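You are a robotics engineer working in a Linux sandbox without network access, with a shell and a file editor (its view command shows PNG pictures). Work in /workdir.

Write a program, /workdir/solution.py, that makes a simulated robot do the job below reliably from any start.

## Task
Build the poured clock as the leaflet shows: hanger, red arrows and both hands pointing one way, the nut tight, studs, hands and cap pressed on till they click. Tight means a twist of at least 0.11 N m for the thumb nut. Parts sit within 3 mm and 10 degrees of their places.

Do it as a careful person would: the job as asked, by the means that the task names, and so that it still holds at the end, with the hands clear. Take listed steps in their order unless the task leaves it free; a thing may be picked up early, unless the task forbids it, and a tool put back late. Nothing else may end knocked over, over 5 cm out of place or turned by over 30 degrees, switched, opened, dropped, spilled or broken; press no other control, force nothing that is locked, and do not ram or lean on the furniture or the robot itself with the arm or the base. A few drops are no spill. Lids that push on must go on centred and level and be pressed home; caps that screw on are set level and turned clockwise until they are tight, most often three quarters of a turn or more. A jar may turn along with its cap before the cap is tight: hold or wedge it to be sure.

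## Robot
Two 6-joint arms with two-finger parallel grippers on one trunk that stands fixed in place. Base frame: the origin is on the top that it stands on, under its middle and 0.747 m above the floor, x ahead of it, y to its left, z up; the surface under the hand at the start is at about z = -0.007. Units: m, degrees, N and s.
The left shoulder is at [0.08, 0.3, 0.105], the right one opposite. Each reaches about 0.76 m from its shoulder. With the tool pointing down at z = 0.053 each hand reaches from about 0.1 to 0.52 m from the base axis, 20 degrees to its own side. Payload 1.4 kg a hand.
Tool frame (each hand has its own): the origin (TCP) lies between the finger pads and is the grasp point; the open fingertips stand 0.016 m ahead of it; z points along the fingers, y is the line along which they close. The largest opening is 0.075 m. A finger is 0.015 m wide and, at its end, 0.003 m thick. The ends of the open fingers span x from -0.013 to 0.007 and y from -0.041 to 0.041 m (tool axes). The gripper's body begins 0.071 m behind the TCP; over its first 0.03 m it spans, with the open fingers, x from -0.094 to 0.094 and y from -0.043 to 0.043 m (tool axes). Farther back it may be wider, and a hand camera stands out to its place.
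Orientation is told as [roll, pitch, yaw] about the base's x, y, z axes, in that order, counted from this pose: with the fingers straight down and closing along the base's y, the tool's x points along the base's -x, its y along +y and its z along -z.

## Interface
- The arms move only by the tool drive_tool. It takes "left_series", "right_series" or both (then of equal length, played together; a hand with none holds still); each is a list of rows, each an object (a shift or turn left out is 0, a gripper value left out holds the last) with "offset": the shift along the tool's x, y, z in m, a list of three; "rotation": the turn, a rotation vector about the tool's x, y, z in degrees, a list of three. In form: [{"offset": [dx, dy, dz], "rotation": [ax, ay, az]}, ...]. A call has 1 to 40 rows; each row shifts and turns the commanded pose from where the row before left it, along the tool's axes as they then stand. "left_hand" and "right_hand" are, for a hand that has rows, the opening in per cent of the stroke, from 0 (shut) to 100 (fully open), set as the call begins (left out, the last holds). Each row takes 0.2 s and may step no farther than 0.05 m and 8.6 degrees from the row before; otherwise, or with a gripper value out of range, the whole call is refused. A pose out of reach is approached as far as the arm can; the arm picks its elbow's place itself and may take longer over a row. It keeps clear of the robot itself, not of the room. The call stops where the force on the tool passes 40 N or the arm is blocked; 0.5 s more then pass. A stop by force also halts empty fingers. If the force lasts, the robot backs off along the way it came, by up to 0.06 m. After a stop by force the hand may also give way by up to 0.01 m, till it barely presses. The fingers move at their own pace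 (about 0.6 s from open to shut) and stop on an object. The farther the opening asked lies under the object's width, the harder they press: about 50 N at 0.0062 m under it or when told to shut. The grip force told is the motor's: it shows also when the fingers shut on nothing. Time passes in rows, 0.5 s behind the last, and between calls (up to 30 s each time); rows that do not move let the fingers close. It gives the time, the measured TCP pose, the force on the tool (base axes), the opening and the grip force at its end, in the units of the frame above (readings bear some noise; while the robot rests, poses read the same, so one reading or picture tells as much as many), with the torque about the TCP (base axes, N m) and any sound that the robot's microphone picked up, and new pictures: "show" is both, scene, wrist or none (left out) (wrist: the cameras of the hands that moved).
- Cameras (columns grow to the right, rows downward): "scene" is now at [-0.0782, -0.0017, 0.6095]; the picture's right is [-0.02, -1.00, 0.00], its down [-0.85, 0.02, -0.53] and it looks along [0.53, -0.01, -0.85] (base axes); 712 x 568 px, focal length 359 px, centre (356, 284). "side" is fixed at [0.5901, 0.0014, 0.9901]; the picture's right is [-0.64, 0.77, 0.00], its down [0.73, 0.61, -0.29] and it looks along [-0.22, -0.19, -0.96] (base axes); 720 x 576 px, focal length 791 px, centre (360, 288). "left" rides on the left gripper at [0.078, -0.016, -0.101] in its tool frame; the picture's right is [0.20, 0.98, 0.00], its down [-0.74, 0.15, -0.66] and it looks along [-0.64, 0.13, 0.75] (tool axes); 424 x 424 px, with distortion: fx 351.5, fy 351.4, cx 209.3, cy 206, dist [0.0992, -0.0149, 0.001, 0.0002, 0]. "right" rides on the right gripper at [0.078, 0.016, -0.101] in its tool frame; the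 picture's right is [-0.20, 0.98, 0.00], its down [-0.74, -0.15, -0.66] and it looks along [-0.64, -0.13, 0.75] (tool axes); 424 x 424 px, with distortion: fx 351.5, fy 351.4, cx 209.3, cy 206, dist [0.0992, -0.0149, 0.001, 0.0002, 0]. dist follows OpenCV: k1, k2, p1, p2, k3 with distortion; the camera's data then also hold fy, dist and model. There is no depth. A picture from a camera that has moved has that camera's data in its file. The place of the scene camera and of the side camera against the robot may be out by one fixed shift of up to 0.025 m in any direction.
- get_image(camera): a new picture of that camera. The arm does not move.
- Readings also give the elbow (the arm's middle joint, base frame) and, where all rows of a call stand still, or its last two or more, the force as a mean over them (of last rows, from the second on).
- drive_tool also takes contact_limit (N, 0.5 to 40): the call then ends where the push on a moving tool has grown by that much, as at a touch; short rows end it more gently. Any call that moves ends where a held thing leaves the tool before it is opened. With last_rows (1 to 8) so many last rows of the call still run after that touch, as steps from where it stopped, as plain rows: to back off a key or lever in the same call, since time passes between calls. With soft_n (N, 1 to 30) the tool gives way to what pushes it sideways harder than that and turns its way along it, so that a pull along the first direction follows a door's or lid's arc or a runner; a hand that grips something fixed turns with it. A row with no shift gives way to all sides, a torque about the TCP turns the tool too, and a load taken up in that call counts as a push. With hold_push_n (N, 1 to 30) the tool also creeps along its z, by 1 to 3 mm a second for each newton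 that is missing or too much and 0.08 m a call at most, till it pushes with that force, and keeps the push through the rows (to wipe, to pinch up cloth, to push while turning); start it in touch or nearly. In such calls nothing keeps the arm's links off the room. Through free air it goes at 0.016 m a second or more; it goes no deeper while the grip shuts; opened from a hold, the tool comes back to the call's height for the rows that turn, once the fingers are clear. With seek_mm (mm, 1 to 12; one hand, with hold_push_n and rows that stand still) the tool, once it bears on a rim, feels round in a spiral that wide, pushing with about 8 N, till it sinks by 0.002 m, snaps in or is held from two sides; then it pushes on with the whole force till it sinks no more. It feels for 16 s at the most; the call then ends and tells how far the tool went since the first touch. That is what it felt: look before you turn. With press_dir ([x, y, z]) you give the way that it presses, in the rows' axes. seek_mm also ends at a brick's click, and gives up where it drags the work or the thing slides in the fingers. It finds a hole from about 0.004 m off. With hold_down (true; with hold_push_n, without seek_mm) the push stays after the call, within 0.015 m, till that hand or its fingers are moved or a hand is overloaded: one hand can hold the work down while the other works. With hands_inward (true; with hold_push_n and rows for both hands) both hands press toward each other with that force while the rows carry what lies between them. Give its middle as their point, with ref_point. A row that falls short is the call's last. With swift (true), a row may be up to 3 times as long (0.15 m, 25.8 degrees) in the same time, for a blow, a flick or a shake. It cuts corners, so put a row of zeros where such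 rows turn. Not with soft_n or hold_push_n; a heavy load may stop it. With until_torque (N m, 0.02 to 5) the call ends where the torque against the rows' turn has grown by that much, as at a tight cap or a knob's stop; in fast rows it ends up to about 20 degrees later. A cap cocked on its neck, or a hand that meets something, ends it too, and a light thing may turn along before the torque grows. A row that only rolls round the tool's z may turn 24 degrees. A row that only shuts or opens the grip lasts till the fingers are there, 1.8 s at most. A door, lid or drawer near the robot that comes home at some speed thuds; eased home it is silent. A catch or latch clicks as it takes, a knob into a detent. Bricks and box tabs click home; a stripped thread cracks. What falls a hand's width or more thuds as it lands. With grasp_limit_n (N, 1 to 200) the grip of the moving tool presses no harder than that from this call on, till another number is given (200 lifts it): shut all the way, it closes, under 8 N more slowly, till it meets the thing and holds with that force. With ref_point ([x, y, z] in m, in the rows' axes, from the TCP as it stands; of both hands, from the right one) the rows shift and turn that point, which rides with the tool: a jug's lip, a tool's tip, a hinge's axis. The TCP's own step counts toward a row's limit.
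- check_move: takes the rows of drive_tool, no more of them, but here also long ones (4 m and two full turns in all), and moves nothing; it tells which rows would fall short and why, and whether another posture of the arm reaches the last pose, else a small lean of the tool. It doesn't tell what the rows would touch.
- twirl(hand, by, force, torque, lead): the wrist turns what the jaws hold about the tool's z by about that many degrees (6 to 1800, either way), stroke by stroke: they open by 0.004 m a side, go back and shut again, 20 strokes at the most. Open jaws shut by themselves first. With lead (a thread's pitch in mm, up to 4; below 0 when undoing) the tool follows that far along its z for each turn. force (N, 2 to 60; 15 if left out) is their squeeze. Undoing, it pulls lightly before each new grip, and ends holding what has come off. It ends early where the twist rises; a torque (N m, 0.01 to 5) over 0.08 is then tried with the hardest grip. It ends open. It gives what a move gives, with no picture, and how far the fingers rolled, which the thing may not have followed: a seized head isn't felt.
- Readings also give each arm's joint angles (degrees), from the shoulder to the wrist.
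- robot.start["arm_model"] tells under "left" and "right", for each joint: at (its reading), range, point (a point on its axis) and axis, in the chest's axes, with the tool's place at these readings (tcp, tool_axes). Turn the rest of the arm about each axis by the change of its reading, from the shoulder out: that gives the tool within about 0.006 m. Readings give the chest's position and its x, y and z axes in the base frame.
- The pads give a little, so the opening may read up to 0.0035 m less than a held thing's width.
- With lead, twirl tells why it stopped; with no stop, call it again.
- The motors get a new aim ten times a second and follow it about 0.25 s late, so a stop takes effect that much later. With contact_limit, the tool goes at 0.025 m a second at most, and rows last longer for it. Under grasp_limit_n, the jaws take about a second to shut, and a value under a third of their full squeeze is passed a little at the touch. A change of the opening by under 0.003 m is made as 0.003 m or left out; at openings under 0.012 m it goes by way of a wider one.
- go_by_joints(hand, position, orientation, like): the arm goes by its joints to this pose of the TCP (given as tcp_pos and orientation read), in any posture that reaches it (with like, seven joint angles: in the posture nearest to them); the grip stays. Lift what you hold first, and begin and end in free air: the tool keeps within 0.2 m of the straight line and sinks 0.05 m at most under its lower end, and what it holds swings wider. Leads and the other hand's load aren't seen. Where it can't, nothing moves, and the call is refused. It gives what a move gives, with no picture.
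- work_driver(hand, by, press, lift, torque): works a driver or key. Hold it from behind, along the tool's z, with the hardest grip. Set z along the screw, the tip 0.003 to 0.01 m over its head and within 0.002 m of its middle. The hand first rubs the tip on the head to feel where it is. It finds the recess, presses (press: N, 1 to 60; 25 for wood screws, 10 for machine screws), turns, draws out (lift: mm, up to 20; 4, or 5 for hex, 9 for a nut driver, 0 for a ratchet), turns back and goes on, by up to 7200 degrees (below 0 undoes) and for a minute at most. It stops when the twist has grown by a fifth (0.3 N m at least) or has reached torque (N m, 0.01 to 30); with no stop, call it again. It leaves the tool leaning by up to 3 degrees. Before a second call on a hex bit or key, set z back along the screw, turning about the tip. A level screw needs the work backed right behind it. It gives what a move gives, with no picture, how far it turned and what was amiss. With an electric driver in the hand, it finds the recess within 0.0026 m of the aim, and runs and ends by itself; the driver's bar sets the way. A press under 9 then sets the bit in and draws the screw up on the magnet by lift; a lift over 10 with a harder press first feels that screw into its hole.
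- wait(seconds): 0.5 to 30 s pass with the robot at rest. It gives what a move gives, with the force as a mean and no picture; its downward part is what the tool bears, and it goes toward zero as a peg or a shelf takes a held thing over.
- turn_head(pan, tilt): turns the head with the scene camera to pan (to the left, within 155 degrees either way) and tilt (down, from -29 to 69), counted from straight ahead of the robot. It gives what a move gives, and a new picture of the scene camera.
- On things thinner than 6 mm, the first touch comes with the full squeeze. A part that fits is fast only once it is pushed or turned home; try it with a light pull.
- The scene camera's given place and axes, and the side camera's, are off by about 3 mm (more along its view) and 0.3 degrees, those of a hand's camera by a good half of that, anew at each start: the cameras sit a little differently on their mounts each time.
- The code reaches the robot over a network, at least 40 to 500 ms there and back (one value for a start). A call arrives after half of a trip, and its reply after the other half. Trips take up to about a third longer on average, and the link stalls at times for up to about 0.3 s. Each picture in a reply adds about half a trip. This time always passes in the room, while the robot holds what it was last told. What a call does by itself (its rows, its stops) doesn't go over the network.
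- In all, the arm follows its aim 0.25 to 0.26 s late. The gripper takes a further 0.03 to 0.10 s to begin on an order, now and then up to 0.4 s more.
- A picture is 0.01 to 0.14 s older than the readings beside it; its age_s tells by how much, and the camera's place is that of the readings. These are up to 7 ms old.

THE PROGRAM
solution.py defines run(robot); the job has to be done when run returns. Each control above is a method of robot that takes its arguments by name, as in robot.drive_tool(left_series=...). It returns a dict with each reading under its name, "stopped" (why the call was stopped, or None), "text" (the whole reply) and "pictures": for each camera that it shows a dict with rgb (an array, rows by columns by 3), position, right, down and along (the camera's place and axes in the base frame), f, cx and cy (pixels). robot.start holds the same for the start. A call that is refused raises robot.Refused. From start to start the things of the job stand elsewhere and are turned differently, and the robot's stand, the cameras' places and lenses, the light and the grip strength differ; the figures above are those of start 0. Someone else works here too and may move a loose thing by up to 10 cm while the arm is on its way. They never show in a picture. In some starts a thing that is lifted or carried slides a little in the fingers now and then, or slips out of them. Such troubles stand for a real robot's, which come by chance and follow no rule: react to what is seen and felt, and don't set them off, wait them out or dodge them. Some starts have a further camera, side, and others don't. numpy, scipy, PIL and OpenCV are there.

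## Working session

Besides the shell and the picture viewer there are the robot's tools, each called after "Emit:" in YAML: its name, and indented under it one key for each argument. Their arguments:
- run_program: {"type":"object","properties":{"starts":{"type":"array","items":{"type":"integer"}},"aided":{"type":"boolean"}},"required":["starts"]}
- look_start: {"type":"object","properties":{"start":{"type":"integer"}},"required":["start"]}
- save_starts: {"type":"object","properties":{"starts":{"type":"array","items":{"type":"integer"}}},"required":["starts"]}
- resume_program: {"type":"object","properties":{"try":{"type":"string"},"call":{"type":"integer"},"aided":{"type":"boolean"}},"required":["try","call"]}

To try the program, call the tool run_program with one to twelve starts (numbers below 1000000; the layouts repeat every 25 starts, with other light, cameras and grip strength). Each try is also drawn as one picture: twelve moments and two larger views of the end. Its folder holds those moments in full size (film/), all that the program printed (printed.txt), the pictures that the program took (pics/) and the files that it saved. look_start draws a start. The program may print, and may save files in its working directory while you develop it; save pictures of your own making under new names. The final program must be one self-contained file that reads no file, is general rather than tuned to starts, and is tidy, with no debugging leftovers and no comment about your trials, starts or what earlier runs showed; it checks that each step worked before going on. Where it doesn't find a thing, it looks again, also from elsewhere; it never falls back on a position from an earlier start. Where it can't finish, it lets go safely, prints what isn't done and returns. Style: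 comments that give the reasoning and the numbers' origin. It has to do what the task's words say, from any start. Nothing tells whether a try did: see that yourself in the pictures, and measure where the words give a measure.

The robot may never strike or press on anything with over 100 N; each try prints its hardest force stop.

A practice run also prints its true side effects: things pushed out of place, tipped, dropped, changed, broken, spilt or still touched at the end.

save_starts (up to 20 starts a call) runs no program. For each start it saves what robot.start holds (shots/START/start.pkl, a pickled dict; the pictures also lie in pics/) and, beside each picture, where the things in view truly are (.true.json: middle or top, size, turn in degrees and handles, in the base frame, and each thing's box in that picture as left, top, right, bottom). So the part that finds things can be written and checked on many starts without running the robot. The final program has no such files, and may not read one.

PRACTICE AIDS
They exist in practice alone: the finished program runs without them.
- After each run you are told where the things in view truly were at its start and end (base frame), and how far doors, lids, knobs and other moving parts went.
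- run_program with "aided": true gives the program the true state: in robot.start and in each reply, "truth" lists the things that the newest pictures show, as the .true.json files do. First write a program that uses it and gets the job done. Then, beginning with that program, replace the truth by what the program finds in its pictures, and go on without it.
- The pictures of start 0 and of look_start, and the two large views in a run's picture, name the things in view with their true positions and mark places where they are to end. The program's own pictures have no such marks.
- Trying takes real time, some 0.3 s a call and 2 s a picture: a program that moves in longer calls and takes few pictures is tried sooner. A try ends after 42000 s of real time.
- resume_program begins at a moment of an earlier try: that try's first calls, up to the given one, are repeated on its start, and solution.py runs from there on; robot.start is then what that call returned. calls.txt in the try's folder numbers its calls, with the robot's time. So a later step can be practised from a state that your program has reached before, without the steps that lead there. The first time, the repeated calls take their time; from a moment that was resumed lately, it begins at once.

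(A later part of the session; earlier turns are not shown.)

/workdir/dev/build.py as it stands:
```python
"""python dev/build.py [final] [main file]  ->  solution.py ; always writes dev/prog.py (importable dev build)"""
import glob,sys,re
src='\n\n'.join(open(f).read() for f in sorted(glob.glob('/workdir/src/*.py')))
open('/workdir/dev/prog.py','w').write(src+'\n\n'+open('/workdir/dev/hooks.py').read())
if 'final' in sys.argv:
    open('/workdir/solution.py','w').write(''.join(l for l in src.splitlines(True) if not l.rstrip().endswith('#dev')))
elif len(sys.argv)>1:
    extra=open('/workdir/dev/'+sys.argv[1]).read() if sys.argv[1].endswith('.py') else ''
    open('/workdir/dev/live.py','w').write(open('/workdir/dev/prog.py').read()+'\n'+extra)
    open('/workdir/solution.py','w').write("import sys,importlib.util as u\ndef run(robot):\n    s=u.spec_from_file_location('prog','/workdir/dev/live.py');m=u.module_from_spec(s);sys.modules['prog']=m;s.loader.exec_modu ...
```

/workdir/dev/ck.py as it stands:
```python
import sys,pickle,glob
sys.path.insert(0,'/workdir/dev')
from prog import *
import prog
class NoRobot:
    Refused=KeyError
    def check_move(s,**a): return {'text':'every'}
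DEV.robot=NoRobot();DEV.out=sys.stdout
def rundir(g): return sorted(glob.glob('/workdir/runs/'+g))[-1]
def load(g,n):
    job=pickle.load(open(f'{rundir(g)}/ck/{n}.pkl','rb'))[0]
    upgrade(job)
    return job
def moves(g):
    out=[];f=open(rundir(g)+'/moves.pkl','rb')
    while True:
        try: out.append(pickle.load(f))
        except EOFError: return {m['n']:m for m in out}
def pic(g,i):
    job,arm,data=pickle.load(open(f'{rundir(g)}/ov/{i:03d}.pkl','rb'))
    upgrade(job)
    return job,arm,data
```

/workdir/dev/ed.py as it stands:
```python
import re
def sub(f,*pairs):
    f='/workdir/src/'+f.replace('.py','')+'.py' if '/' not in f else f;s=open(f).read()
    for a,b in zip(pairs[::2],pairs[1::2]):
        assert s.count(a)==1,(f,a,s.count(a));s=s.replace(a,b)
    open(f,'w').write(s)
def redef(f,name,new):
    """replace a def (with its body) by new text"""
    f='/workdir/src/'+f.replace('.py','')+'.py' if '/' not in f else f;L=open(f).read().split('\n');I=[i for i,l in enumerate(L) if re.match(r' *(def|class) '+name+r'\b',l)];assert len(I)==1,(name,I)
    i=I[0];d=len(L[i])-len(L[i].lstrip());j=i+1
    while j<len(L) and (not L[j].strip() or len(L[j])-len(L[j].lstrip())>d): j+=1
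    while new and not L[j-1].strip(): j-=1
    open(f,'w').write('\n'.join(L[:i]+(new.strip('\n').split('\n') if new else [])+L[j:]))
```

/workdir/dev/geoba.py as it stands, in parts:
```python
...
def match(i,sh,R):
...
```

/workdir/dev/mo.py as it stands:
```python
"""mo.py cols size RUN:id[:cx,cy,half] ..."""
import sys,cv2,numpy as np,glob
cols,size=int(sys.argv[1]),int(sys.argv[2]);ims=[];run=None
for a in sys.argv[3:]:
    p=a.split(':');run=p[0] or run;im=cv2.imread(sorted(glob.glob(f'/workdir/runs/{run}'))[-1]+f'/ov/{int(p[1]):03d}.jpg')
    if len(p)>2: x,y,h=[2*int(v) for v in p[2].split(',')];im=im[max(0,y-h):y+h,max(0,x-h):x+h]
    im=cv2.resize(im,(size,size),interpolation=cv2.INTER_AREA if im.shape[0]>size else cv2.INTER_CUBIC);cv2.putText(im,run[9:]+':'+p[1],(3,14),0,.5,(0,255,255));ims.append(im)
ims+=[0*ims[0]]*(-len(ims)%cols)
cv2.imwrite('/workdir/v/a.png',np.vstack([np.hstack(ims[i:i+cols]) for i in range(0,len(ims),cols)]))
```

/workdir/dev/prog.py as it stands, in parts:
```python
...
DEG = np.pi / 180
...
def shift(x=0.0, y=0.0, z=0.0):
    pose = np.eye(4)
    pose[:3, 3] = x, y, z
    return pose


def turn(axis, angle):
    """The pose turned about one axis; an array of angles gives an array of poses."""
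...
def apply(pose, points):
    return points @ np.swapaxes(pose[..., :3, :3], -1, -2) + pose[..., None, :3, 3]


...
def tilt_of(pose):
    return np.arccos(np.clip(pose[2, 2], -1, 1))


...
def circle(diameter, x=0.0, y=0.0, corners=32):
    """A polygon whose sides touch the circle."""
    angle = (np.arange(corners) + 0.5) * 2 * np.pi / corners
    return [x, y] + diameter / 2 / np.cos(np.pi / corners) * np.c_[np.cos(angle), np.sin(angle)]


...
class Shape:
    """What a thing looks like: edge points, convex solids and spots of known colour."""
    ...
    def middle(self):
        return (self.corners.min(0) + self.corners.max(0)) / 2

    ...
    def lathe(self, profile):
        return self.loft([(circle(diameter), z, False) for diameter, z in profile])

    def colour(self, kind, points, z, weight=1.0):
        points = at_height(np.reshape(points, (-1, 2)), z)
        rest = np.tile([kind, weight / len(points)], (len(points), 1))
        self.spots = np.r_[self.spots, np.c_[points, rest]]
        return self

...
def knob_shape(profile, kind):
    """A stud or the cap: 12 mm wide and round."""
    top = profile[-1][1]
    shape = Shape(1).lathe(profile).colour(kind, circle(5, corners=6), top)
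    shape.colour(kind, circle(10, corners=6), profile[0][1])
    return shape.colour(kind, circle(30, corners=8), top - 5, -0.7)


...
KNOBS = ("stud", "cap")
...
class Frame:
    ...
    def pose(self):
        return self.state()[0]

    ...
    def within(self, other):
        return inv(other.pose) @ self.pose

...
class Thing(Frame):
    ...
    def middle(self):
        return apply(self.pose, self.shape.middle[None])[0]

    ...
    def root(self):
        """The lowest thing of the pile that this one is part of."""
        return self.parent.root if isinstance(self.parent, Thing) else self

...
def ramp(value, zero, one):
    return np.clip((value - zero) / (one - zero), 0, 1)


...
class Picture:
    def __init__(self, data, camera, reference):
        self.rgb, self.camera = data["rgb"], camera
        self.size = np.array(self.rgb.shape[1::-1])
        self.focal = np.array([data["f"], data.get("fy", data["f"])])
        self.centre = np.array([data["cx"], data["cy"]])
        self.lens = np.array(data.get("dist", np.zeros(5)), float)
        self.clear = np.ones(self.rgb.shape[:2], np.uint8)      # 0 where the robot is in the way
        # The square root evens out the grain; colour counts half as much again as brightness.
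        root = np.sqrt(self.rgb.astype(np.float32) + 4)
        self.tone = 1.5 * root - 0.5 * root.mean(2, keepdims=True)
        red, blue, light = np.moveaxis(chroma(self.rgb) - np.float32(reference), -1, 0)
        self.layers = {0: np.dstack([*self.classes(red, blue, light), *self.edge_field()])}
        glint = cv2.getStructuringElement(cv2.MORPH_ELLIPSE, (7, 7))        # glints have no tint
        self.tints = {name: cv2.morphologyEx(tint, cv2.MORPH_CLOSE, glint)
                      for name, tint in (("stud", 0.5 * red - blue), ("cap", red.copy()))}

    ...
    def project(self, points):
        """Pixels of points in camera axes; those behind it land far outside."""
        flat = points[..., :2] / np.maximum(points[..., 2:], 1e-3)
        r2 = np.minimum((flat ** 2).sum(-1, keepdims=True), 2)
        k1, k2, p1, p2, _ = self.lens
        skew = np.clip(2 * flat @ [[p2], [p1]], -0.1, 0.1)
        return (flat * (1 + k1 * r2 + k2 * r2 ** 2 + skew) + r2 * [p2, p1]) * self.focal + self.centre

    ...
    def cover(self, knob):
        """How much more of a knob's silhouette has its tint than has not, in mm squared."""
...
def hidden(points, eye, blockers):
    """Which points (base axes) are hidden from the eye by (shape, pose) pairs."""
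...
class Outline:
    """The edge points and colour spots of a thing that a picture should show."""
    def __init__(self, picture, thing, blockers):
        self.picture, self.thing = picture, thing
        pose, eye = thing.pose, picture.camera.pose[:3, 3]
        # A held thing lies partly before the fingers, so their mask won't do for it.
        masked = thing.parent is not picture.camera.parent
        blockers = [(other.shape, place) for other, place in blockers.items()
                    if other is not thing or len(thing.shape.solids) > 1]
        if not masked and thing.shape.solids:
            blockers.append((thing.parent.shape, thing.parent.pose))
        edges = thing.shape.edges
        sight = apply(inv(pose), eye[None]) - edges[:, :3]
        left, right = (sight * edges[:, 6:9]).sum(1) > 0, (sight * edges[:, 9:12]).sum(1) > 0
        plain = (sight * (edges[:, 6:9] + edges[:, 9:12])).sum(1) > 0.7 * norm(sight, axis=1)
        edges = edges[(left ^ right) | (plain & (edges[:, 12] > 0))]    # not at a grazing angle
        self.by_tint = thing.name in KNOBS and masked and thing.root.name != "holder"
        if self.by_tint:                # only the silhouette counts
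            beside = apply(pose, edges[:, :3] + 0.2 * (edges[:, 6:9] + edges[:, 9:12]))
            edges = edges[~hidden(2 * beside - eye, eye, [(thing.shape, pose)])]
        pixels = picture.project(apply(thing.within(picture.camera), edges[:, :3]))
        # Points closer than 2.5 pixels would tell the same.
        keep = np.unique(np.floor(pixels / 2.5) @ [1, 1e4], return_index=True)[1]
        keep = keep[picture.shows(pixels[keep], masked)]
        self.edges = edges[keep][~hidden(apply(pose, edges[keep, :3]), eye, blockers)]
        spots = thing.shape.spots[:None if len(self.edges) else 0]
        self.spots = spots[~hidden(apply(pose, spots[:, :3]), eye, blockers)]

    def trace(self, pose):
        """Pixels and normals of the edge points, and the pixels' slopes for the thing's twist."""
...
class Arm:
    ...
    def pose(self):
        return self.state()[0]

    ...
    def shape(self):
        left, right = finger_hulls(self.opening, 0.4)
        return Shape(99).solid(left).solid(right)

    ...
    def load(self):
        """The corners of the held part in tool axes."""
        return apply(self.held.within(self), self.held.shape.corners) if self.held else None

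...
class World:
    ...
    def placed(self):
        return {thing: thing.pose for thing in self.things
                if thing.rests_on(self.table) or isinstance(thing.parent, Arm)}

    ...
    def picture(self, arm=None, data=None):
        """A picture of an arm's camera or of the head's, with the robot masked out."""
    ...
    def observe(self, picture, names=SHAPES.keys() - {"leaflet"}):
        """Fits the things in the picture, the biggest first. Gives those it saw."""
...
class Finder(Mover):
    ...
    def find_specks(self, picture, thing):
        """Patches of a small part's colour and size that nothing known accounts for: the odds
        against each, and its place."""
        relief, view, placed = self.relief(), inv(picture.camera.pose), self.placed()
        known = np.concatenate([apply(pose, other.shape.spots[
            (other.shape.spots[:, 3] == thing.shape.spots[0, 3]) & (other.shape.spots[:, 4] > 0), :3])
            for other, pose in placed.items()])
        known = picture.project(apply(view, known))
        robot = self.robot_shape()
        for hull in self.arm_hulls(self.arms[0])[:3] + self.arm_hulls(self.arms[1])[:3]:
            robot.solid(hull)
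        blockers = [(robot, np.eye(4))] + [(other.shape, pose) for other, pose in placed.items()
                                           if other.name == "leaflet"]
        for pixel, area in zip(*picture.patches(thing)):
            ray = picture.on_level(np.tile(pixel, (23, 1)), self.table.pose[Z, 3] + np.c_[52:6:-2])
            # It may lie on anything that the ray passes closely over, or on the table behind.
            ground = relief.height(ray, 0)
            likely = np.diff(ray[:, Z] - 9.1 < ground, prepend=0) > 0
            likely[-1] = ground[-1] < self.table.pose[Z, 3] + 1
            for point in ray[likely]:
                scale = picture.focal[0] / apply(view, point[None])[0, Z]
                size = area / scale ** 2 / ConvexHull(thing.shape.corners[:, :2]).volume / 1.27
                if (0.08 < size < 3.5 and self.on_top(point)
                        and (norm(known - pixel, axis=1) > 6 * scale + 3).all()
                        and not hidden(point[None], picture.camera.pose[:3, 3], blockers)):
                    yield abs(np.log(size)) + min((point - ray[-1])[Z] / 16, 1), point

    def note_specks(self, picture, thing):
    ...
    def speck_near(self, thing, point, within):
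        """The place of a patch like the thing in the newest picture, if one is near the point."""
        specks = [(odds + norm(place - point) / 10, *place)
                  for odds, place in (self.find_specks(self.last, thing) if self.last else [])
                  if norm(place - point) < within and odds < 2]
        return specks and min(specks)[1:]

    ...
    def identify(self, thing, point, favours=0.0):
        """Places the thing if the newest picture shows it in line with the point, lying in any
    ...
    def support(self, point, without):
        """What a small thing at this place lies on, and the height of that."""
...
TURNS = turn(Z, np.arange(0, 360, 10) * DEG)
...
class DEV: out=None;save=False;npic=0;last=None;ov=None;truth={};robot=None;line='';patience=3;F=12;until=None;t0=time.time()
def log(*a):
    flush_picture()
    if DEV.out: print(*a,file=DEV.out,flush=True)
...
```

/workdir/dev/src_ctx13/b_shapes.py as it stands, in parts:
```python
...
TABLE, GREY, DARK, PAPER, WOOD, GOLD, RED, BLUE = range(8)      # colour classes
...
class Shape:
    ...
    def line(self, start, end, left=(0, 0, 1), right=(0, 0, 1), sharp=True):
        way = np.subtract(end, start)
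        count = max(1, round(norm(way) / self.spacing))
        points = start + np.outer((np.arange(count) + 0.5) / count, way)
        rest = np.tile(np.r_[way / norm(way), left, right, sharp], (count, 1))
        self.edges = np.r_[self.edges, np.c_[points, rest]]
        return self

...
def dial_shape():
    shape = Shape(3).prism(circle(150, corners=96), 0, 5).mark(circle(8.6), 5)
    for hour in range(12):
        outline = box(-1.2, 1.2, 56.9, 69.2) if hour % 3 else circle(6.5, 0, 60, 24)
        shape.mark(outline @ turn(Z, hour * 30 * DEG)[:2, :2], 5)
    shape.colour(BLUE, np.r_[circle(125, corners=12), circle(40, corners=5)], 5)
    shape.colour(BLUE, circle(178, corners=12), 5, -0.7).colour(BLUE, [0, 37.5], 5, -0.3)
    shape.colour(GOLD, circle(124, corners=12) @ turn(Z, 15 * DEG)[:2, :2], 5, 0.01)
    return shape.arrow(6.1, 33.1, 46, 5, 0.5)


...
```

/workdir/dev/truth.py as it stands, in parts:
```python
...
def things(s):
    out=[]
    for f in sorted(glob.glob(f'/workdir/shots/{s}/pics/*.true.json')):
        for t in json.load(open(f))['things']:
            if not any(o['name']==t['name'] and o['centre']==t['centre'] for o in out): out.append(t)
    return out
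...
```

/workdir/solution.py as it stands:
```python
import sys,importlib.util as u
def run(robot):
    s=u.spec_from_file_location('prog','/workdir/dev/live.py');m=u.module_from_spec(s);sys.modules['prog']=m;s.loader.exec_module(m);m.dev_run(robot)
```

```bash
cd /workdir/runs; for r in 07[89]_* 080_*; do grep -H -B1 "TROUBLE" $r/log.txt | grep -v "^--" | sed 's/log.txt.//' | cut -c1-190 | head -8; done
```

```text
078_start31/   p25:  move!(211 0.14 0.0 m0.7) move!(209 0.18 0.0 m1.2) stud(42 1.00 0.9 m0.2) hold!(33 0.58 0.7 m0.4) hold!(33 0.67 0.7 m0.4)
078_start31/TROUBLE the movement is not seen where it should be
078_start31/   off [0.29 7.6  2.41]
078_start31/TROUBLE the cap went down beside its place
078_start35/   p22:  move!(189 0.05 -0.0 m1.0) move!(187 0.06 -0.0 m0.4)
078_start35/TROUBLE the movement is not seen where it should be
078_start43/   p36:  hold(211 0.64 1.0 m3.5) hold(213 0.98 1.0 m2.9)* move(152 0.91 0.6 m1.8) hang(75 0.67 0.5 m0.9) hang(76 0.68 0.5 m0.4) dial(45 0.89 0.1 m2.1) dial(45 0.82 0.1 m1.3)
078_start43/TROUBLE a pose is out of the right arm's reach
078_start43/   off [1.55 0.69 5.96]
078_start43/TROUBLE a pose is out of the right arm's reach
078_start43/   miss [0.18 2.65 0.27]
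078_start43/TROUBLE a pose is out of the right arm's reach
078_start47/  c165 l 9r at [253.1 368.5 422.3] lag [ 17.2 -68.2 -38.6] F [-1.  0.  1.] op 74.8   {'left hand out of reach, approached as far as the arm can': 'row 6 (row 6: joint 4 at its en
078_start47/TROUBLE the left arm fell short: joint 4 at its end (1 is at the shoulder)
078_start47/   p176:  boar(86 1.00 0.8 m1.0) stud!(33 0.00 0.0 m0.0) stud!(33 0.03 0.0 m1.6)
078_start47/TROUBLE the stud is not seen where it should be
078_start49/   p25:  move!(210 0.26 0.0 m1.7) move!(212 0.34 0.0 m1.9) boar(132 0.95 0.8 m0.3) hold(80 0.71 0.8 m0.9) hold(80 0.76 0.8 m0.4) rubb(46 0.96 0.7 m0.5) stud(33 1.00 0.9 m1.5)
078_start49/TROUBLE the movement is not seen where it should be
079_start31/  c463 r 21r at [ 441.2 -107.1  123.3] lag [-236.9  -95.1  -77.1] F [ 0.  0. -0.] op 0.0  stopped in row 7 (right hand): the held thing left the tool; the commanded pose is now t
079_start31/TROUBLE the right arm stopped: stopped in row 7 (right hand): the held thing left the tool; the commanded pose is now the measured one
079_start47/   p169:  boar(93 0.88 0.8 m1.8) stud!(33 0.00 0.0 m0.0) stud!(35 0.00 0.0 m0.0)
079_start47/TROUBLE the stud is not seen where it should be
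079_start52/   p29:  move(193 0.91 0.8 m0.4) hold!(187 0.10 0.1 m0.8) hold!(207 0.13 0.4 m3.6) boar(59 1.00 0.8 m1.7) stud(30 0.97 0.9 m0.1) hang(33 0.97 0.2 m1.5)
079_start52/TROUBLE the holder is not seen where it should be
079_start54/   p43:  boar(19 0.95 0.7 m0.4) move!(90 0.24 0.2 m0.3) move!(98 0.24 0.3 m0.4) move!(98 0.20 0.2 m0.1) move!(108 0.24 0.2 m0.5)
079_start54/TROUBLE Traceback (most recent call last):
079_start54/   p86:  boar(19 0.95 0.7 m0.5) move!(92 0.15 0.3 m0.4) move!(101 0.22 0.3 m0.1) move!(111 0.24 0.3 m0.6) move!(92 0.16 0.3 m0.5)
079_start54/TROUBLE Traceback (most recent call last):
079_start54/   p129:  boar(19 0.95 0.7 m0.4) move!(91 0.13 0.2 m0.4) move!(97 0.31 0.3 m0.4) move!(97 0.28 0.2 m0.7) move!(70 0.44 0.2 m0.4)
079_start54/TROUBLE Traceback (most recent call last):
079_start58/   off [-3.09 -2.95  4.13]
079_start58/TROUBLE the stud went down beside its place
079_start58/   p237:  boar(25 0.96 0.7 m1.3)
079_start58/TROUBLE the stud is nowhere to be seen
079_start58/   p257:  boar(206 0.96 0.9 m1.0) minu(88 0.95 1.0 m2.0) hour(68 0.99 1.0 m0.5)
079_start58/TROUBLE the stud is nowhere to be seen
079_start58/   p278:  boar(237 0.94 0.9 m1.1) minu(77 0.99 1.0 m1.2) hour(61 0.97 0.9 m1.0)
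079_start58/TROUBLE the stud is nowhere to be seen
079_start61/   p211:  hour!(98 0.52 0.2 m2.5) hour!(93 0.61 0.2 m3.0) minu!(76 0.37 0.9 m1.5) minu!(77 0.42 0.9 m1.5) boar(38 0.92 0.8 m1.2)
079_start61/TROUBLE the hour hand is not seen where it should be
079_start64/   p31:  move!(221 0.24 0.1 m0.9) move!(218 0.29 0.1 m3.2) hold(41 0.71 0.7 m1.2) hold(41 0.76 0.7 m0.8)
079_start64/TROUBLE the movement is not seen where it should be
080_start68/   off [ 0.14  0.83 41.07]
080_start68/TROUBLE a pose is out of the right arm's reach
080_start68/   p229:  minu!(113 0.27 0.1 m1.1) minu!(111 0.37 0.1 m1.3) hold(105 0.68 0.7 m0.7) hold(107 0.76 0.7 m0.8) boar(57 0.96 0.7 m1.4) dial(38 0.95 0.6 m0.3)
080_start68/TROUBLE the minute hand is not seen where it should be
080_start69/   p55:  boar(251 0.95 0.8 m1.1) hang!(146 0.59 0.4 m1.2) hang!(149 0.55 0.4 m1.9) hour(110 0.95 0.9 m0.6) rubb(58 0.97 1.0 m0.8)
080_start69/TROUBLE the hanger is not seen where it should be
080_start69/   p239:  boar(29 1.00 0.7 m0.9)
080_start69/TROUBLE the cap is nowhere to be seen
080_start69/   p256:  boar(29 1.00 0.7 m0.6)
080_start69/TROUBLE the cap is nowhere to be seen
080_start69/   p273:  boar(31 1.00 0.7 m0.7)
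080_start69/TROUBLE the cap is nowhere to be seen
080_start72/   p154:  boar(89 0.85 0.8 m1.1) stud!(32 0.00 0.0 m0.0) stud!(32 0.06 0.0 m1.3)
080_start72/TROUBLE the stud is not seen where it should be
080_start72/   p158:  boar(245 0.93 0.7 m0.8) minu(90 0.89 0.2 m0.6) minu(94 0.85 0.2 m0.6) stud!(50 0.60 0.5 m1.5) stud!(51 0.65 0.5 m0.6) hour(42 0.83 0.6 m0.3)
080_start72/TROUBLE the stud is not seen where it should be
080_start72/   p162:  boar(116 0.97 0.8 m2.6) stud!(33 0.00 0.0 m0.0) stud!(32 0.06 0.0 m1.2)
080_start72/TROUBLE the stud is not seen where it should be
080_start73/  c188 l 12r at [206.9 136.3  49.8] lag [-0.1  0.5 53.8] F [-0.  0. -1.] op 0.0  stopped in row 3 (left hand): the held thing left the tool; the commanded pose is now the measure
080_start73/TROUBLE the left arm stopped: stopped in row 3 (left hand): the held thing left the tool; the commanded pose is now the measured one
080_start73/   p213:  boar(80 0.94 0.8 m1.0) stud!(34 0.00 0.0 m0.0) stud!(32 0.03 0.0 m1.2)
080_start73/TROUBLE the stud is not seen where it should be
080_start73/   p217:  boar(105 0.99 0.8 m1.3) stud!(32 0.00 0.0 m0.0) stud!(32 0.09 0.0 m1.1)
080_start73/TROUBLE the stud is not seen where it should be
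080_start75/   p170:  stud!(32 0.03 0.0 m1.1) stud!(32 0.12 0.0 m1.8)
080_start75/TROUBLE the stud is not seen where it should be
080_start76/   off ledge 0.8
080_start76/TROUBLE the stud does not go into its place
080_start78/   p173:  dial(324 0.94 0.9 m0.9) boar(182 0.97 0.9 m1.1) hold!(123 0.54 0.6 m1.0) thum(70 0.94 0.7 m1.0) stud!(38 0.42 0.4 m2.7) stud!(38 0.55 0.4 m2.3) stud(25 0.88 0.5 m0.4) h
080_start78/TROUBLE the stud is not seen where it was set down
080_start78/   p219: 
080_start78/TROUBLE the stud is nowhere to be seen
080_start78/   p239: 
080_start78/TROUBLE the stud is nowhere to be seen
080_start78/   p263: 
080_start78/TROUBLE the stud is nowhere to be seen
```

```bash
cd /workdir/dev; ./E mo.py 4 400 080_start72:154 :156 :157 :158 :162 080_start73:213 :217 080_start75:170; for r in 72 73 75; do echo; grep -B3 "TROUBLE the stud is not seen" ../runs/080_start$r/log.txt | grep "plan\|  c" | cut -c1-150;  grep "TRUE stud" ../runs/080_start$r/log.txt | grep -v " 40\.\]\| 39\.\]\| 41\.\]" | cut -c1-120 | head -12; done
```

```text
plan stud right lean 150 way 12 tip 0 cost 14.3 pick 1.1 21 stations
  c444 r 21r at [ 361.8 -493.4   45.2] lag [-1.  -1.   0.8] F [-0.  2.  0.] op 30.6 {'right_hand': 41.333333333333336}  
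plan stud right lean 132 way 3 tip 0 cost 14.3 pick 1.1 21 stations
  c455 r 8r at [ 355.9 -479.1   47.4] lag [-0.8 -1.1 -3.8] F [-1.  1.  1.] op 30.8 {'right_hand': 41.333333333333336}  
plan stud right lean 150 way 28 tip 0 cost 14.4 pick 1.1 21 stations
  c465 r 25r at [ 366.3 -475.3   44.7] lag [-0.3  0.6 -0.5] F [0. 0. 1.] op 30.8 {'right_hand': 41.333333333333336}  
   TRUE stud [ 322. -347.    6.] z [-1. 13.] yaw 0.0 tilt 0 | est [ 325.6 -347.1    4.8] yaw 0.0 tilt 0.0
   TRUE stud [ 360. -484.    6.] z [-1. 13.] yaw -15.0 tilt 180 | est [ 363.4 -485.     5.6] yaw -25.5 tilt 180.0
   TRUE stud [ 638. -579.    6.] z [-1. 13.] yaw 174.0 tilt 0 | est [ 646.  -576.9    5.5] yaw 0.0 tilt 0.0
   TRUE stud [ 571. -541.    6.] z [-1. 13.] yaw 49.0 tilt 0 | est [ 577.2 -540.4    4.8] yaw 0.0 tilt 0.0
   TRUE stud [ 321. -346.   31.] z [24. 38.] yaw 0.0 tilt 1 | est [ 326.2 -346.8   31.1] yaw 0.3 tilt 0.2
   TRUE stud [ 360. -484.    6.] z [-1. 13.] yaw -15.0 tilt 180 | est [ 364.9 -485.     6.1] yaw 71.4 tilt 180.0
   TRUE stud [ 360. -484.    6.] z [-1. 13.] yaw -15.0 tilt 180 | est [ 364.9 -484.5    6.1] yaw -14.2 tilt 180.0
   TRUE stud [ 360. -484.    6.] z [-1. 13.] yaw -15.0 tilt 180 | est [ 365.  -484.6    6.1] yaw 11.0 tilt 180.0
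   TRUE stud [ 359. -485.   31.] z [24. 38.] yaw -15.0 tilt 180 | est [ 364.5 -484.8   30.6] yaw 134.3 tilt 179.7
   TRUE stud [ 224. -261.    6.] z [-2. 13.] yaw 48.0 tilt 92 | est [ 227.2 -262.5    5.2] yaw 138.8 tilt 90.0
   TRUE stud [ 224. -261.    6.] z [-2. 13.] yaw 48.0 tilt 92 | est [ 227.2 -262.5    5.2] yaw 138.8 tilt 90.0
   TRUE stud [ 224. -261.    6.] z [-2. 13.] yaw 48.0 tilt 92 | est [ 227.1 -262.     5.2] yaw 139.3 tilt 90.1

  c699 r 22r at [ 184.6 -349.3   43.9] lag [-1.2 -1.5 -1.2] F [1. 1. 2.] op 30.7 {'right_hand': 41.333333333333336}  
plan stud right lean 150 way 31 tip 0 cost 15.0 pick 1.1 19 stations
  c742 r 28r at [ 187.  -350.    43.5] lag [ 0.8 -2.3 -0.8] F [ 0. -1.  1.] op 31.0 {'right_hand': 41.333333333333336}  
   TRUE stud [ 168. -283.    3.] z [-3. 10.] yaw 148.0 tilt 0 | est [ 167.8 -283.8    3.6] yaw 0.0 tilt 0.0
   TRUE stud [ 345. -486.    3.] z [-3. 10.] yaw 125.0 tilt 0 | est [ 345.5 -487.9    3.5] yaw 0.0 tilt 0.1
   TRUE stud [ 462. -376.    3.] z [-3. 10.] yaw 91.0 tilt 0 | est [ 463.6 -377.7    4. ] yaw 0.0 tilt 0.1
   TRUE stud [ 182. -358.    3.] z [-3. 10.] yaw -10.0 tilt 180 | est [ 182.5 -359.3    3.9] yaw -17.6 tilt 180.0
   TRUE stud [ 166. -285.   30.] z [23. 37.] yaw 148.0 tilt 1 | est [ 166.9 -286.    29.8] yaw 0.1 tilt 0.3
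   TRUE stud [165.  65.  37.] z [30. 44.] yaw -177.0 tilt 0 | est [165.9  64.1  37.4] yaw 35.1 tilt 0.2
   TRUE stud [ 345. -486.   28.] z [21. 35.] yaw 125.0 tilt 0 | est [ 346.1 -488.    28.7] yaw -0.1 tilt 0.2
   TRUE stud [249.  50.  37.] z [30. 44.] yaw 81.0 tilt 0 | est [250.2  49.9  37.3] yaw -44.8 tilt 0.3
   TRUE stud [ 463. -375.   29.] z [22. 36.] yaw 91.0 tilt 1 | est [ 464.4 -375.9   29.3] yaw 0.2 tilt 0.3
   TRUE stud [179. 148.  37.] z [30. 44.] yaw 176.0 tilt 0 | est [181.1 148.2  37.8] yaw 85.2 tilt 0.2
   TRUE stud [ 182. -358.    3.] z [-3. 10.] yaw -10.0 tilt 180 | est [ 182.6 -359.1    3.4] yaw 62.2 tilt 180.0
   TRUE stud [ 182. -358.    3.] z [-3. 10.] yaw -10.0 tilt 180 | est [ 182.6 -359.1    3.4] yaw 29.8 tilt 180.0

plan stud right lean 150 way 11 tip 0 cost 14.3 pick 1.1 19 stations
  c470 r 28r at [ 457.7 -408.9   43.7] lag [ 0.6 -1.5 -2.9] F [-1.  0.  0.] op 30.8 {'right_hand': 41.333333333333336}  
   TRUE stud [ 401. -176.    3.] z [-3. 10.] yaw 38.0 tilt 0 | est [ 403.4 -176.8    5. ] yaw 0.0 tilt 0.0
   TRUE stud [ 638. -319.    3.] z [-3. 10.] yaw 139.0 tilt 0 | est [ 640.8 -322.7    4.9] yaw 0.0 tilt 0.1
   TRUE stud [ 555. -325.   11.] z [ 5. 18.] yaw 13.0 tilt 0 | est [ 557.6 -328.4   12.6] yaw -0.0 tilt 0.0
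   TRUE stud [ 461. -399.    3.] z [-3. 10.] yaw -139.0 tilt 180 | est [ 462.1 -401.1    4.9] yaw 72.7 tilt 179.9
   TRUE stud [ 402. -175.   31.] z [24. 37.] yaw 38.0 tilt 0 | est [ 405.2 -176.1   30.1] yaw -0.2 tilt 0.6
   TRUE stud [312. -31.  37.] z [30. 44.] yaw 63.0 tilt 0 | est [316.1 -30.9  36.4] yaw 23.9 tilt 0.2
   TRUE stud [395. -47.  37.] z [30. 44.] yaw 172.0 tilt 0 | est [399.4 -48.1  36.7] yaw 33.6 tilt 0.3
   TRUE stud [ 554. -326.   43.] z [36. 50.] yaw 12.0 tilt 1 | est [ 556.2 -329.1   42. ] yaw -0.1 tilt 0.2
   TRUE stud [327.  53.  37.] z [30. 44.] yaw 65.0 tilt 0 | est [332.   51.9  36.9] yaw 53.4 tilt 0.2
   TRUE stud [ 461. -399.    3.] z [-3. 10.] yaw -139.0 tilt 180 | est [ 462.3 -401.3    2.9] yaw 98.8 tilt 179.9
   TRUE stud [ 462. -400.   29.] z [22. 35.] yaw -140.0 tilt 180 | est [ 462.6 -402.5   28.2] yaw 152.5 tilt 179.2
   TRUE stud [ 218. -330.    3.] z [-6. 12.] yaw -131.0 tilt 92 | est [ 217.2 -331.2    2. ] yaw 136.4 tilt 90.0
```

View /workdir/v/a.png

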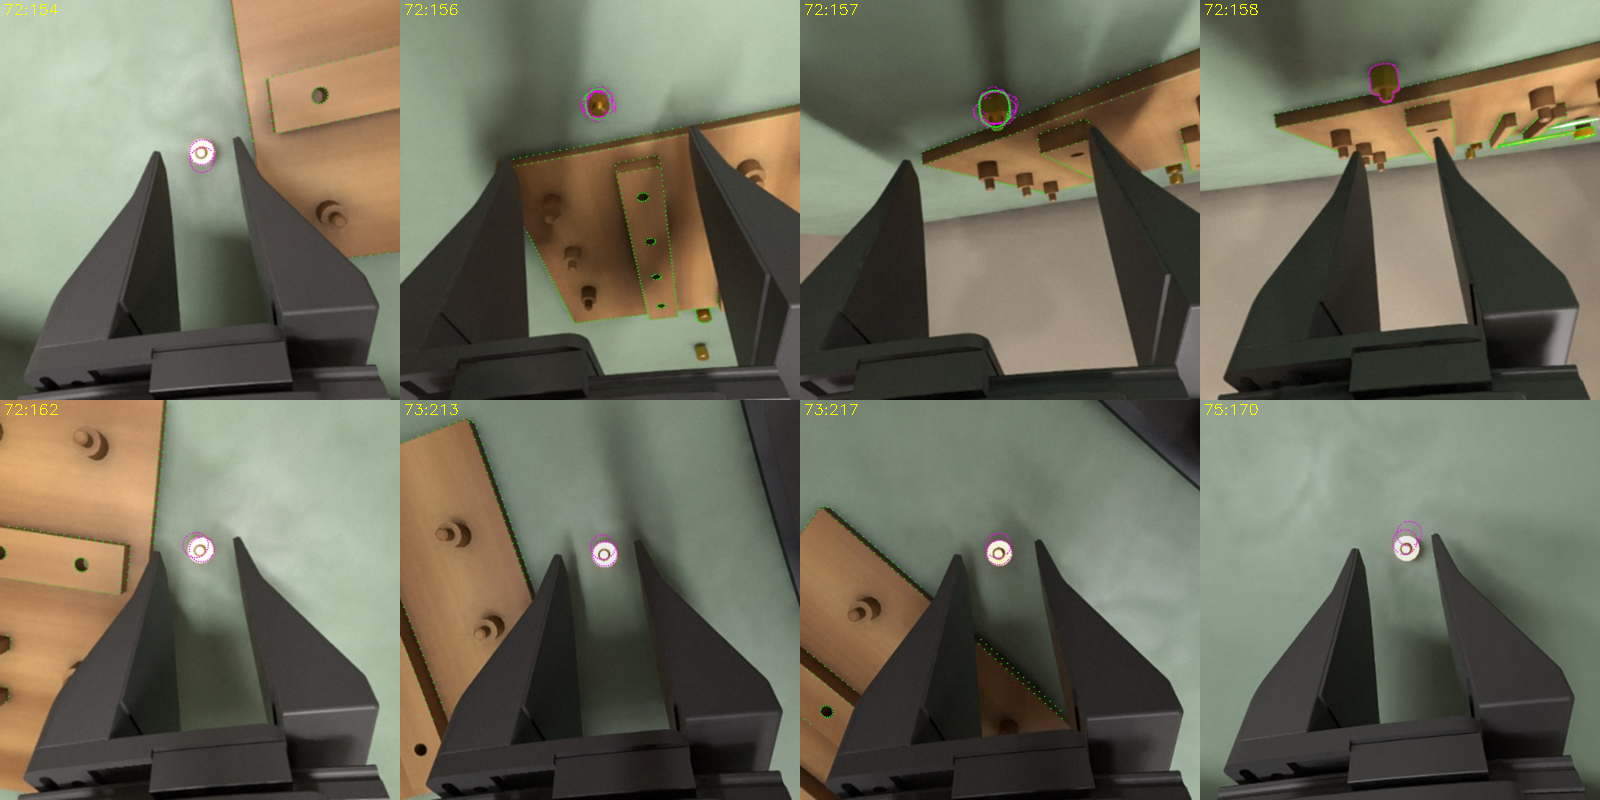

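```bash
cd /workdir/dev; cp -r ../src src_ctx14; cat > t_rep.py <<'X'
"""replays observe on saved pictures with close knobs; t_rep.py tag part"""
from ck import *
import re,os
tag,part=sys.argv[1],int(sys.argv[2])
cases=[]
for r in sorted(glob.glob('/workdir/runs/07[89]_*')+glob.glob('/workdir/runs/080_*')):
    for l in open(r+'/log.txt'):
        m=re.match(r'   p(\d+):',l)
        if not m or '=' in l: continue
        f=[(a,int(n)) for a,n in re.findall(r'(stud!?|cap!?)\((\d+)',l) if int(n)>=30]
        if not f: continue
        bad=any('!' in a for a,n in f)
        if bad or (int(m[1])+len(cases))%9==0: cases.append((os.path.basename(r),int(m[1])))
out={}
for r,i in cases[part::2]:
    job,arm,data=pic(r,i)
    if not arm: continue
    if not hasattr(job,'sides'): job.sides=np.array([[1,0,-2000.]])
    p=job.picture(arm,data);DEV.out=None
    ks=[t for t in job.placed() if t.name in KNOBS and len(Outline(p,t,job.placed()).edges)>=30]
    res={};old=job.track
    def tr(pic_,t,*a):
        res[t]=old(pic_,t,*a);return res[t]
    job.track=tr
    job.observe(p)
    for t in ks: out[r,i,job.things.index(t)]=(t.name,'held' if isinstance(t.parent,Arm) else 'table' if t.parent is job.table else t.root.name,res.get(t,-1),t.within(p.camera),p.cover(t),p.project(apply(t.within(p.camera),t.shape.middle[None]))[0])
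pickle.dump(out,open(f'/tmp/rep_{tag}_{part}.pkl','wb'));print(len(cases),len(out))
X
python build.py; time (./E t_rep.py old 0 & ./E t_rep.py old 1; wait)
./E <<'X'
from ck import *
for r,i in (('72',154),('72',162),('73',213),('73',217),('75',170)):
    job,arm,data=pic('080_start'+r,i);im=data['rgb'];p=job.picture(arm,data)
    print(r,i,im[161,205],im[161,223],im[161,190],im[140,214],np.exp(np.median(job.reference[arm.name],0)[2]))
X
```

```text
440 265
440 279
72 154 [255 252 241] [255 254 248] [177 189 168] [173 182 164] 157.45267
72 162 [244 228 202] [255 255 254] [150 160 140] [151 159 136] 155.49368
73 213 [237 237 226] [239 235 220] [122 133 118] [129 138 123] 148.48232
73 217 [119 101  59] [249 250 220] [ 98 108  92] [ 93 100  86] 148.43141
75 170 [142 147 128] [136 119  75] [129 143 126] [150 158 142] 130.82422
real	0m58.365s
user	1m51.416s
sys	0m0.657s
```

```bash
cd /workdir/dev; cat > t_cmp.py <<'X'
import pickle,sys,numpy as np,collections
def L(t): return {**pickle.load(open(f'/tmp/rep_{t}_0.pkl','rb')),**pickle.load(open(f'/tmp/rep_{t}_1.pkl','rb'))}
a,b=L(sys.argv[1]),L(sys.argv[2]);c=collections.defaultdict(lambda:np.zeros(5,int))
for k in a:
    if k not in b: continue
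    x,y=a[k],b[k];c[x[:2]]+=[1,x[2]==0,y[2]==0,0<x[2]<1,0<y[2]<1]
    d=np.linalg.norm(x[3][:3,3]-y[3][:3,3])
    if len(sys.argv)>3 and (y[2]==0 or d>1.5): print(k,x[:2],round(x[2],2),round(y[2],2),'cover',round(x[4]),round(y[4]),'d',round(d,1),y[5].round())
for k,v in c.items(): print(k,'n, fails a b, weak a b',v)
X
./E <<'X'
from ed import *
sub('d_vision','''        glint = cv2.getStructuringElement(cv2.MORPH_ELLIPSE, (7, 7))        # glints have no tint
        self.tints = {name: cv2.morphologyEx(tint, cv2.MORPH_CLOSE, glint)
''','''        # Glints on a knob have no tint, and a face that mirrors the lamp is white all over.
        glint = cv2.getStructuringElement(cv2.MORPH_ELLIPSE, (7, 7))
        glare = ramp(light, 0.25, 0.4) * ramp(
            cv2.morphologyEx(light.copy(), cv2.MORPH_TOPHAT, np.ones((45, 45))), 0.15, 0.3)
        self.tints = {name: cv2.morphologyEx(tint + 0.7 * glare, cv2.MORPH_CLOSE, glint)
''')
X
python build.py; ./E t_rep.py a 0 & ./E t_rep.py a 1; wait; python t_cmp.py old a
./E <<'X'
from ed import *
sub('b_shapes','''    top = profile[-1][1]
    shape = Shape(1).lathe(profile).colour(kind, circle(5, corners=6), top)
    shape.colour(kind, circle(10, corners=6), profile[0][1])
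''','''    top, shape = profile[-1][1], Shape(1).lathe(profile)
    for depth in (2.5, 7):              # inside it, so as to be within its outline from any side
        shape.colour(kind, circle(7, corners=6), top - depth, 0.7)
''')
sub('d_vision','''        self.spots = spots[~hidden(apply(pose, spots[:, :3]), eye, blockers)]
''','''        if thing.name in KNOBS:         # its spots lie inside it
            blockers = [blocker for blocker in blockers if blocker[0] is not thing.shape]
        self.spots = spots[~hidden(apply(pose, spots[:, :3]), eye, blockers)]
''')
X
python build.py; ./E t_rep.py b 0 & ./E t_rep.py b 1; wait; python t_cmp.py old b v
```

```text
440 265
440 279
('stud', 'holder') n, fails a b, weak a b [281  43  43  16  16]
('cap', 'table') n, fails a b, weak a b [36  1  1  1  1]
('stud', 'table') n, fails a b, weak a b [124  17  10   8  10]
('stud', 'held') n, fails a b, weak a b [61 11 11 22 22]
('cap', 'holder') n, fails a b, weak a b [3 0 0 0 0]
('stud', 'board') n, fails a b, weak a b [37 24 24  4  4]
('cap', 'held') n, fails a b, weak a b [2 0 0 0 0]
440 265
440 279
('078_start31', 221, 14) ('stud', 'holder') 0.0 0.0 cover -12 -12 d 0.0 [136.  72.]
('078_start31', 221, 15) ('stud', 'holder') 0.0 0.0 cover -56 -55 d 0.0 [279. 102.]
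('078_start33', 179, 13) ('stud', 'holder') 0.0 0.0 cover 143 143 d 0.0 [81.  9.]
('078_start37', 204, 16) ('stud', 'board') 0.0 0.0 cover 135 135 d 0.0 [216.  90.]
('078_start37', 206, 16) ('stud', 'board') 0.0 0.0 cover 113 113 d 0.0 [206. 159.]
('078_start43', 299, 14) ('stud', 'holder') 0.0 0.0 cover 194 194 d 0.0 [323.  28.]
('078_start50', 213, 16) ('stud', 'holder') 0.0 0.0 cover 164 164 d 0.0 [323.  56.]
('078_start50', 215, 16) ('stud', 'holder') 0.0 0.0 cover 171 171 d 0.0 [339.  66.]
('078_start50', 217, 16) ('stud', 'holder') 0.0 0.0 cover 170 170 d 0.0 [337.  71.]
('079_start47', 184, 13) ('stud', 'holder') 0.0 0.0 cover 89 89 d 0.0 [370. 224.]
('079_start55', 52, 16) ('stud', 'board') 0.0 0.0 cover 150 150 d 0.0 [ 20. 222.]
('079_start62', 161, 15) ('stud', 'board') 0.0 0.0 cover 40 40 d 0.0 [ 37. 305.]
('079_start62', 183, 15) ('stud', 'board') 0.0 0.0 cover 120 120 d 0.2 [219. 137.]
('079_start62', 185, 15) ('stud', 'board') 0.0 0.0 cover 110 110 d 0.0 [205. 163.]
('080_start54', 192, 15) ('stud', 'held') 0.0 0.93 cover 62 85 d 2.4 [208. 162.]
('080_start54', 194, 15) ('stud', 'held') 0.0 0.0 cover 60 60 d 0.0 [211. 157.]
('080_start69', 167, 15) ('stud', 'board') 0.0 0.0 cover 186 186 d 0.0 [361. 288.]
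('080_start69', 169, 15) ('stud', 'board') 0.0 0.0 cover 180 180 d 0.0 [364. 304.]
('080_start72', 158, 14) ('stud', 'table') 0.0 0.0 cover 158 158 d 0.0 [196.  90.]
('080_start78', 163, 15) ('stud', 'held') 0.0 0.91 cover 75 108 d 2.9 [209. 151.]
('080_start78', 165, 15) ('stud', 'held') 0.0 0.86 cover 77 121 d 2.5 [209. 150.]
('080_start78', 168, 15) ('stud', 'held') 0.0 1.01 cover 51 109 d 3.8 [209. 150.]
('080_start78', 170, 15) ('stud', 'holder') 0.0 0.0 cover 103 103 d 0.0 [211. 118.]
('080_start78', 172, 15) ('stud', 'holder') 0.0 0.0 cover 114 114 d 0.0 [211. 113.]
('080_start78', 174, 15) ('stud', 'holder') 0.0 0.0 cover 127 127 d 0.0 [278.  62.]
('080_start78', 176, 15) ('stud', 'holder') 0.0 0.0 cover 113 113 d 0.0 [212. 114.]
('080_start78', 178, 15) ('stud', 'holder') 0.0 0.0 cover 113 115 d 0.0 [211. 120.]
('080_start78', 181, 13) ('stud', 'holder') 0.0 0.0 cover 128 128 d 0.0 [247.  65.]
('080_start79', 163, 13) ('stud', 'held') 0.0 0.88 cover 60 86 d 2.1 [205. 154.]
('080_start79', 165, 13) ('stud', 'held') 0.0 0.97 cover 66 84 d 1.9 [205. 154.]
('078_start31', 222, 14) ('stud', 'holder') 0.0 1.18 cover -3 131 d 5.1 [128.  95.]
('078_start31', 222, 15) ('stud', 'holder') 0.0 0.0 cover -41 51 d 3.1 [273. 121.]
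('078_start37', 205, 16) ('stud', 'board') 0.0 0.0 cover 118 118 d 0.0 [208. 134.]
('078_start43', 296, 14) ('stud', 'holder') 0.0 0.0 cover 89 138 d 0.0 [88. 28.]
('078_start47', 182, 14) ('stud', 'table') 0.0 0.99 cover 131 132 d 2.0 [206. 165.]
('078_start50', 214, 16) ('stud', 'holder') 0.0 0.0 cover 168 168 d 0.0 [336.  65.]
('078_start50', 216, 16) ('stud', 'holder') 0.0 0.0 cover 175 175 d 0.0 [339.  69.]
('078_start51', 250, 13) ('stud', 'holder') 0.0 0.0 cover 126 126 d 0.0 [327. 165.]
('078_start51', 250, 16) ('stud', 'holder') 0.0 0.0 cover -4 123 d 0.0 [104. 114.]
('078_start51', 257, 13) ('stud', 'holder') 0.0 0.0 cover 77 120 d 0.0 [322. 153.]
('079_start55', 178, 16) ('stud', 'board') 0.0 0.0 cover 83 83 d 0.0 [197.  81.]
('079_start62', 105, 15) ('stud', 'board') 0.0 0.0 cover 39 41 d 0.0 [245. 262.]
('079_start62', 157, 15) ('stud', 'board') 0.0 0.0 cover 39 57 d 0.0 [ 39. 299.]
('079_start62', 184, 15) ('stud', 'board') 0.0 0.0 cover 118 118 d 0.2 [212. 162.]
('080_start54', 193, 15) ('stud', 'held') 0.0 0.0 cover 61 61 d 0.0 [211. 157.]
('080_start54', 226, 14) ('stud', 'holder') 0.0 0.0 cover 87 88 d 0.0 [104. 184.]
('080_start69', 168, 15) ('stud', 'board') 0.0 0.0 cover 177 177 d 0.0 [366. 305.]
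('080_start69', 170, 15) ('stud', 'board') 0.0 0.0 cover 185 185 d 0.0 [353. 266.]
('080_start76', 300, 15) ('stud', 'holder') 0.0 0.0 cover 130 130 d 0.0 [191. 273.]
('080_start78', 164, 15) ('stud', 'held') 0.0 0.0 cover 88 88 d 0.0 [209. 143.]
('080_start78', 166, 15) ('stud', 'held') 0.0 0.89 cover 79 116 d 3.0 [209. 151.]
('080_start78', 169, 15) ('stud', 'holder') 0.0 0.0 cover 104 104 d 0.0 [196.  45.]
('080_start78', 171, 15) ('stud', 'holder') 0.0 0.0 cover 82 82 d 0.0 [212. 114.]
('080_start78', 173, 15) ('stud', 'holder') 0.0 0.0 cover 112 112 d 0.0 [214. 122.]
('080_start78', 175, 15) ('stud', 'holder') 0.0 0.0 cover 121 121 d 0.0 [278.  63.]
('080_start78', 177, 15) ('stud', 'holder') 0.0 0.0 cover 81 81 d 0.0 [212. 112.]
('080_start78', 179, 15) ('stud', 'holder') 0.0 0.0 cover 108 108 d 0.0 [213. 120.]
('080_start79', 164, 13) ('stud', 'held') 0.0 0.89 cover 66 84 d 1.9 [205. 154.]
('stud', 'holder') n, fails a b, weak a b [281  43  29  16   9]
('cap', 'table') n, fails a b, weak a b [36  1  0  1  2]
('stud', 'table') n, fails a b, weak a b [124  17   1   8  15]
('stud', 'held') n, fails a b, weak a b [61 11  3 22 21]
('cap', 'holder') n, fails a b, weak a b [3 0 0 0 0]
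('stud', 'board') n, fails a b, weak a b [37 24 15  4 10]
('cap', 'held') n, fails a b, weak a b [2 0 0 0 0]
```

```bash
cd /workdir/dev; ./E <<'X'
from ed import *
sub('b_shapes','''    shape.colour(GOLD, circle(124, corners=12) @ turn(Z, 15 * DEG)[:2, :2], 5, 0.01)
''','')
sub('h_search','''                        and not hidden(point[None], picture.camera.pose[:3, 3], blockers)):
''','''                        and not hidden(point[None], picture.camera.pose[:3, 3], blockers)
                        and (size > 0.35 or self.support(point, thing)[0].name != "dial")):   # its pattern
''')
X
sed -n 135,150p ../src/b_shapes.py
python build.py; ./E <<'X'
from ck import *
ims=[]
for i in (170,171,172,173,176,177,179,180):
    job,arm,data=pic('080_start78',i)
    p=job.picture(arm,data);job.last=p
    s=job.things[15];s.parent=None;job.observe(p);DEV.line=''
    d=job.kit['dial'];h=(d.pose@TURNS[9]@shift(0,60,10))[:3,3]
    pl=job.speck_near(s,h,25)
    print(i,np.round(pl),[(round(o,1),q.round()) for o,q in job.find_specks(p,s)])
    job.identify(s,np.array(pl) if pl else h);print(DEV.line[:100],s.parent and (s.within(d)[:3,3],tilt_of(s.pose)));DEV.line=''
    u=p.project(apply(inv(p.camera.pose),h[None]))[0].astype(int)
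    im=cv2.resize(data['rgb'][u[1]-40:u[1]+40,u[0]-40:u[0]+40,::-1],None,fx=5,fy=5,interpolation=cv2.INTER_CUBIC)
    if s.parent:
        for q in Outline(p,s,job.placed()).trace(s.within(p.camera))[0]: cv2.circle(im,tuple(((q-u+40.5)*5).astype(int)),1,(0,255,0),-1)
    ims.append(im)
cv2.imwrite('/workdir/v/a.png',np.vstack([np.hstack(ims[:4]),np.hstack(ims[4:])]))
X
```

```text
def dial_shape():
    shape = Shape(3).prism(circle(150, corners=96), 0, 5).mark(circle(8.6), 5)
    for hour in range(12):
        outline = box(-1.2, 1.2, 56.9, 69.2) if hour % 3 else circle(6.5, 0, 60, 24)
        shape.mark(outline @ turn(Z, hour * 30 * DEG)[:2, :2], 5)
    shape.colour(BLUE, np.r_[circle(125, corners=12), circle(40, corners=5)], 5)
    shape.colour(BLUE, circle(178, corners=12), 5, -0.7).colour(BLUE, [0, 37.5], 5, -0.3)
    return shape.arrow(6.1, 33.1, 46, 5, 0.5)


def movement_shape():
    def square(inset):                  # 56 mm wide; chamfers stand in for its rounded edges
        corners = circle(2 * (2.75 - inset), corners=8)
        return corners + 25.25 * np.sign(corners)

170 [ 270. -176.   47.] [(np.float64(1.1), array([ 270., -176.,   47.]))]
 stud!(40 0.50 0.9 m0.4) stud!(52 0.44 1.0 m0.8) stud!(55 0.51 0.9 m1.5) stud(56 0.68 0.9 m1.2)=2.36 (array([-58.98,  -6.52,  10.94]), np.float64(1.5730028477979))
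171 [ 268. -178.   47.] [(np.float64(1.2), array([ 268., -178.,   47.]))]
 stud!(50 0.54 0.9 m0.4) stud!(53 0.40 0.9 m1.6) stud!(54 0.63 1.0 m2.2) stud(52 0.67 1.0 m0.8)=2.41 (array([-61.93,  10.24,  10.99]), np.float64(1.5682518648622463))
172 [ 273. -179.   47.] [(np.float64(1.8), array([ 336., -216.,   47.])), (np.float64(1.0), array([ 273., -179.,   47.])), (np.float64(2.4), array([ 283., -143.,   19.]))]
 stud!(38 0.66 0.8 m0.6) stud!(47 0.49 0.9 m1.6) stud!(47 0.49 0.9 m1.2) stud!(54 0.48 0.9 m1.1) stu (array([-69.76,   5.35,  10.96]), np.float64(1.5698594447939123))Traceback (most recent call last):
  File "<stdin>", line 8, in <module>
  File "/workdir/dev/prog.py", line 1723, in speck_near
    for odds, place in (self.find_specks(self.last, thing) if self.last else [])
                        ^^^^^^^^^^^^^^^^^^^^^^^^^^^^^^^^^^^^^^^^^^^^^^^^^^^^^^^
  File "/workdir/dev/prog.py", line 1711, in find_specks
    and (size > 0.35 or self.support(point, thing)[0].name != "dial")):   # its pattern
                        ^^^^^^^^^^^^^^^^^^^^^^^^^^^^^^^^^^
AttributeError: 'Frame' object has no attribute 'name'
```

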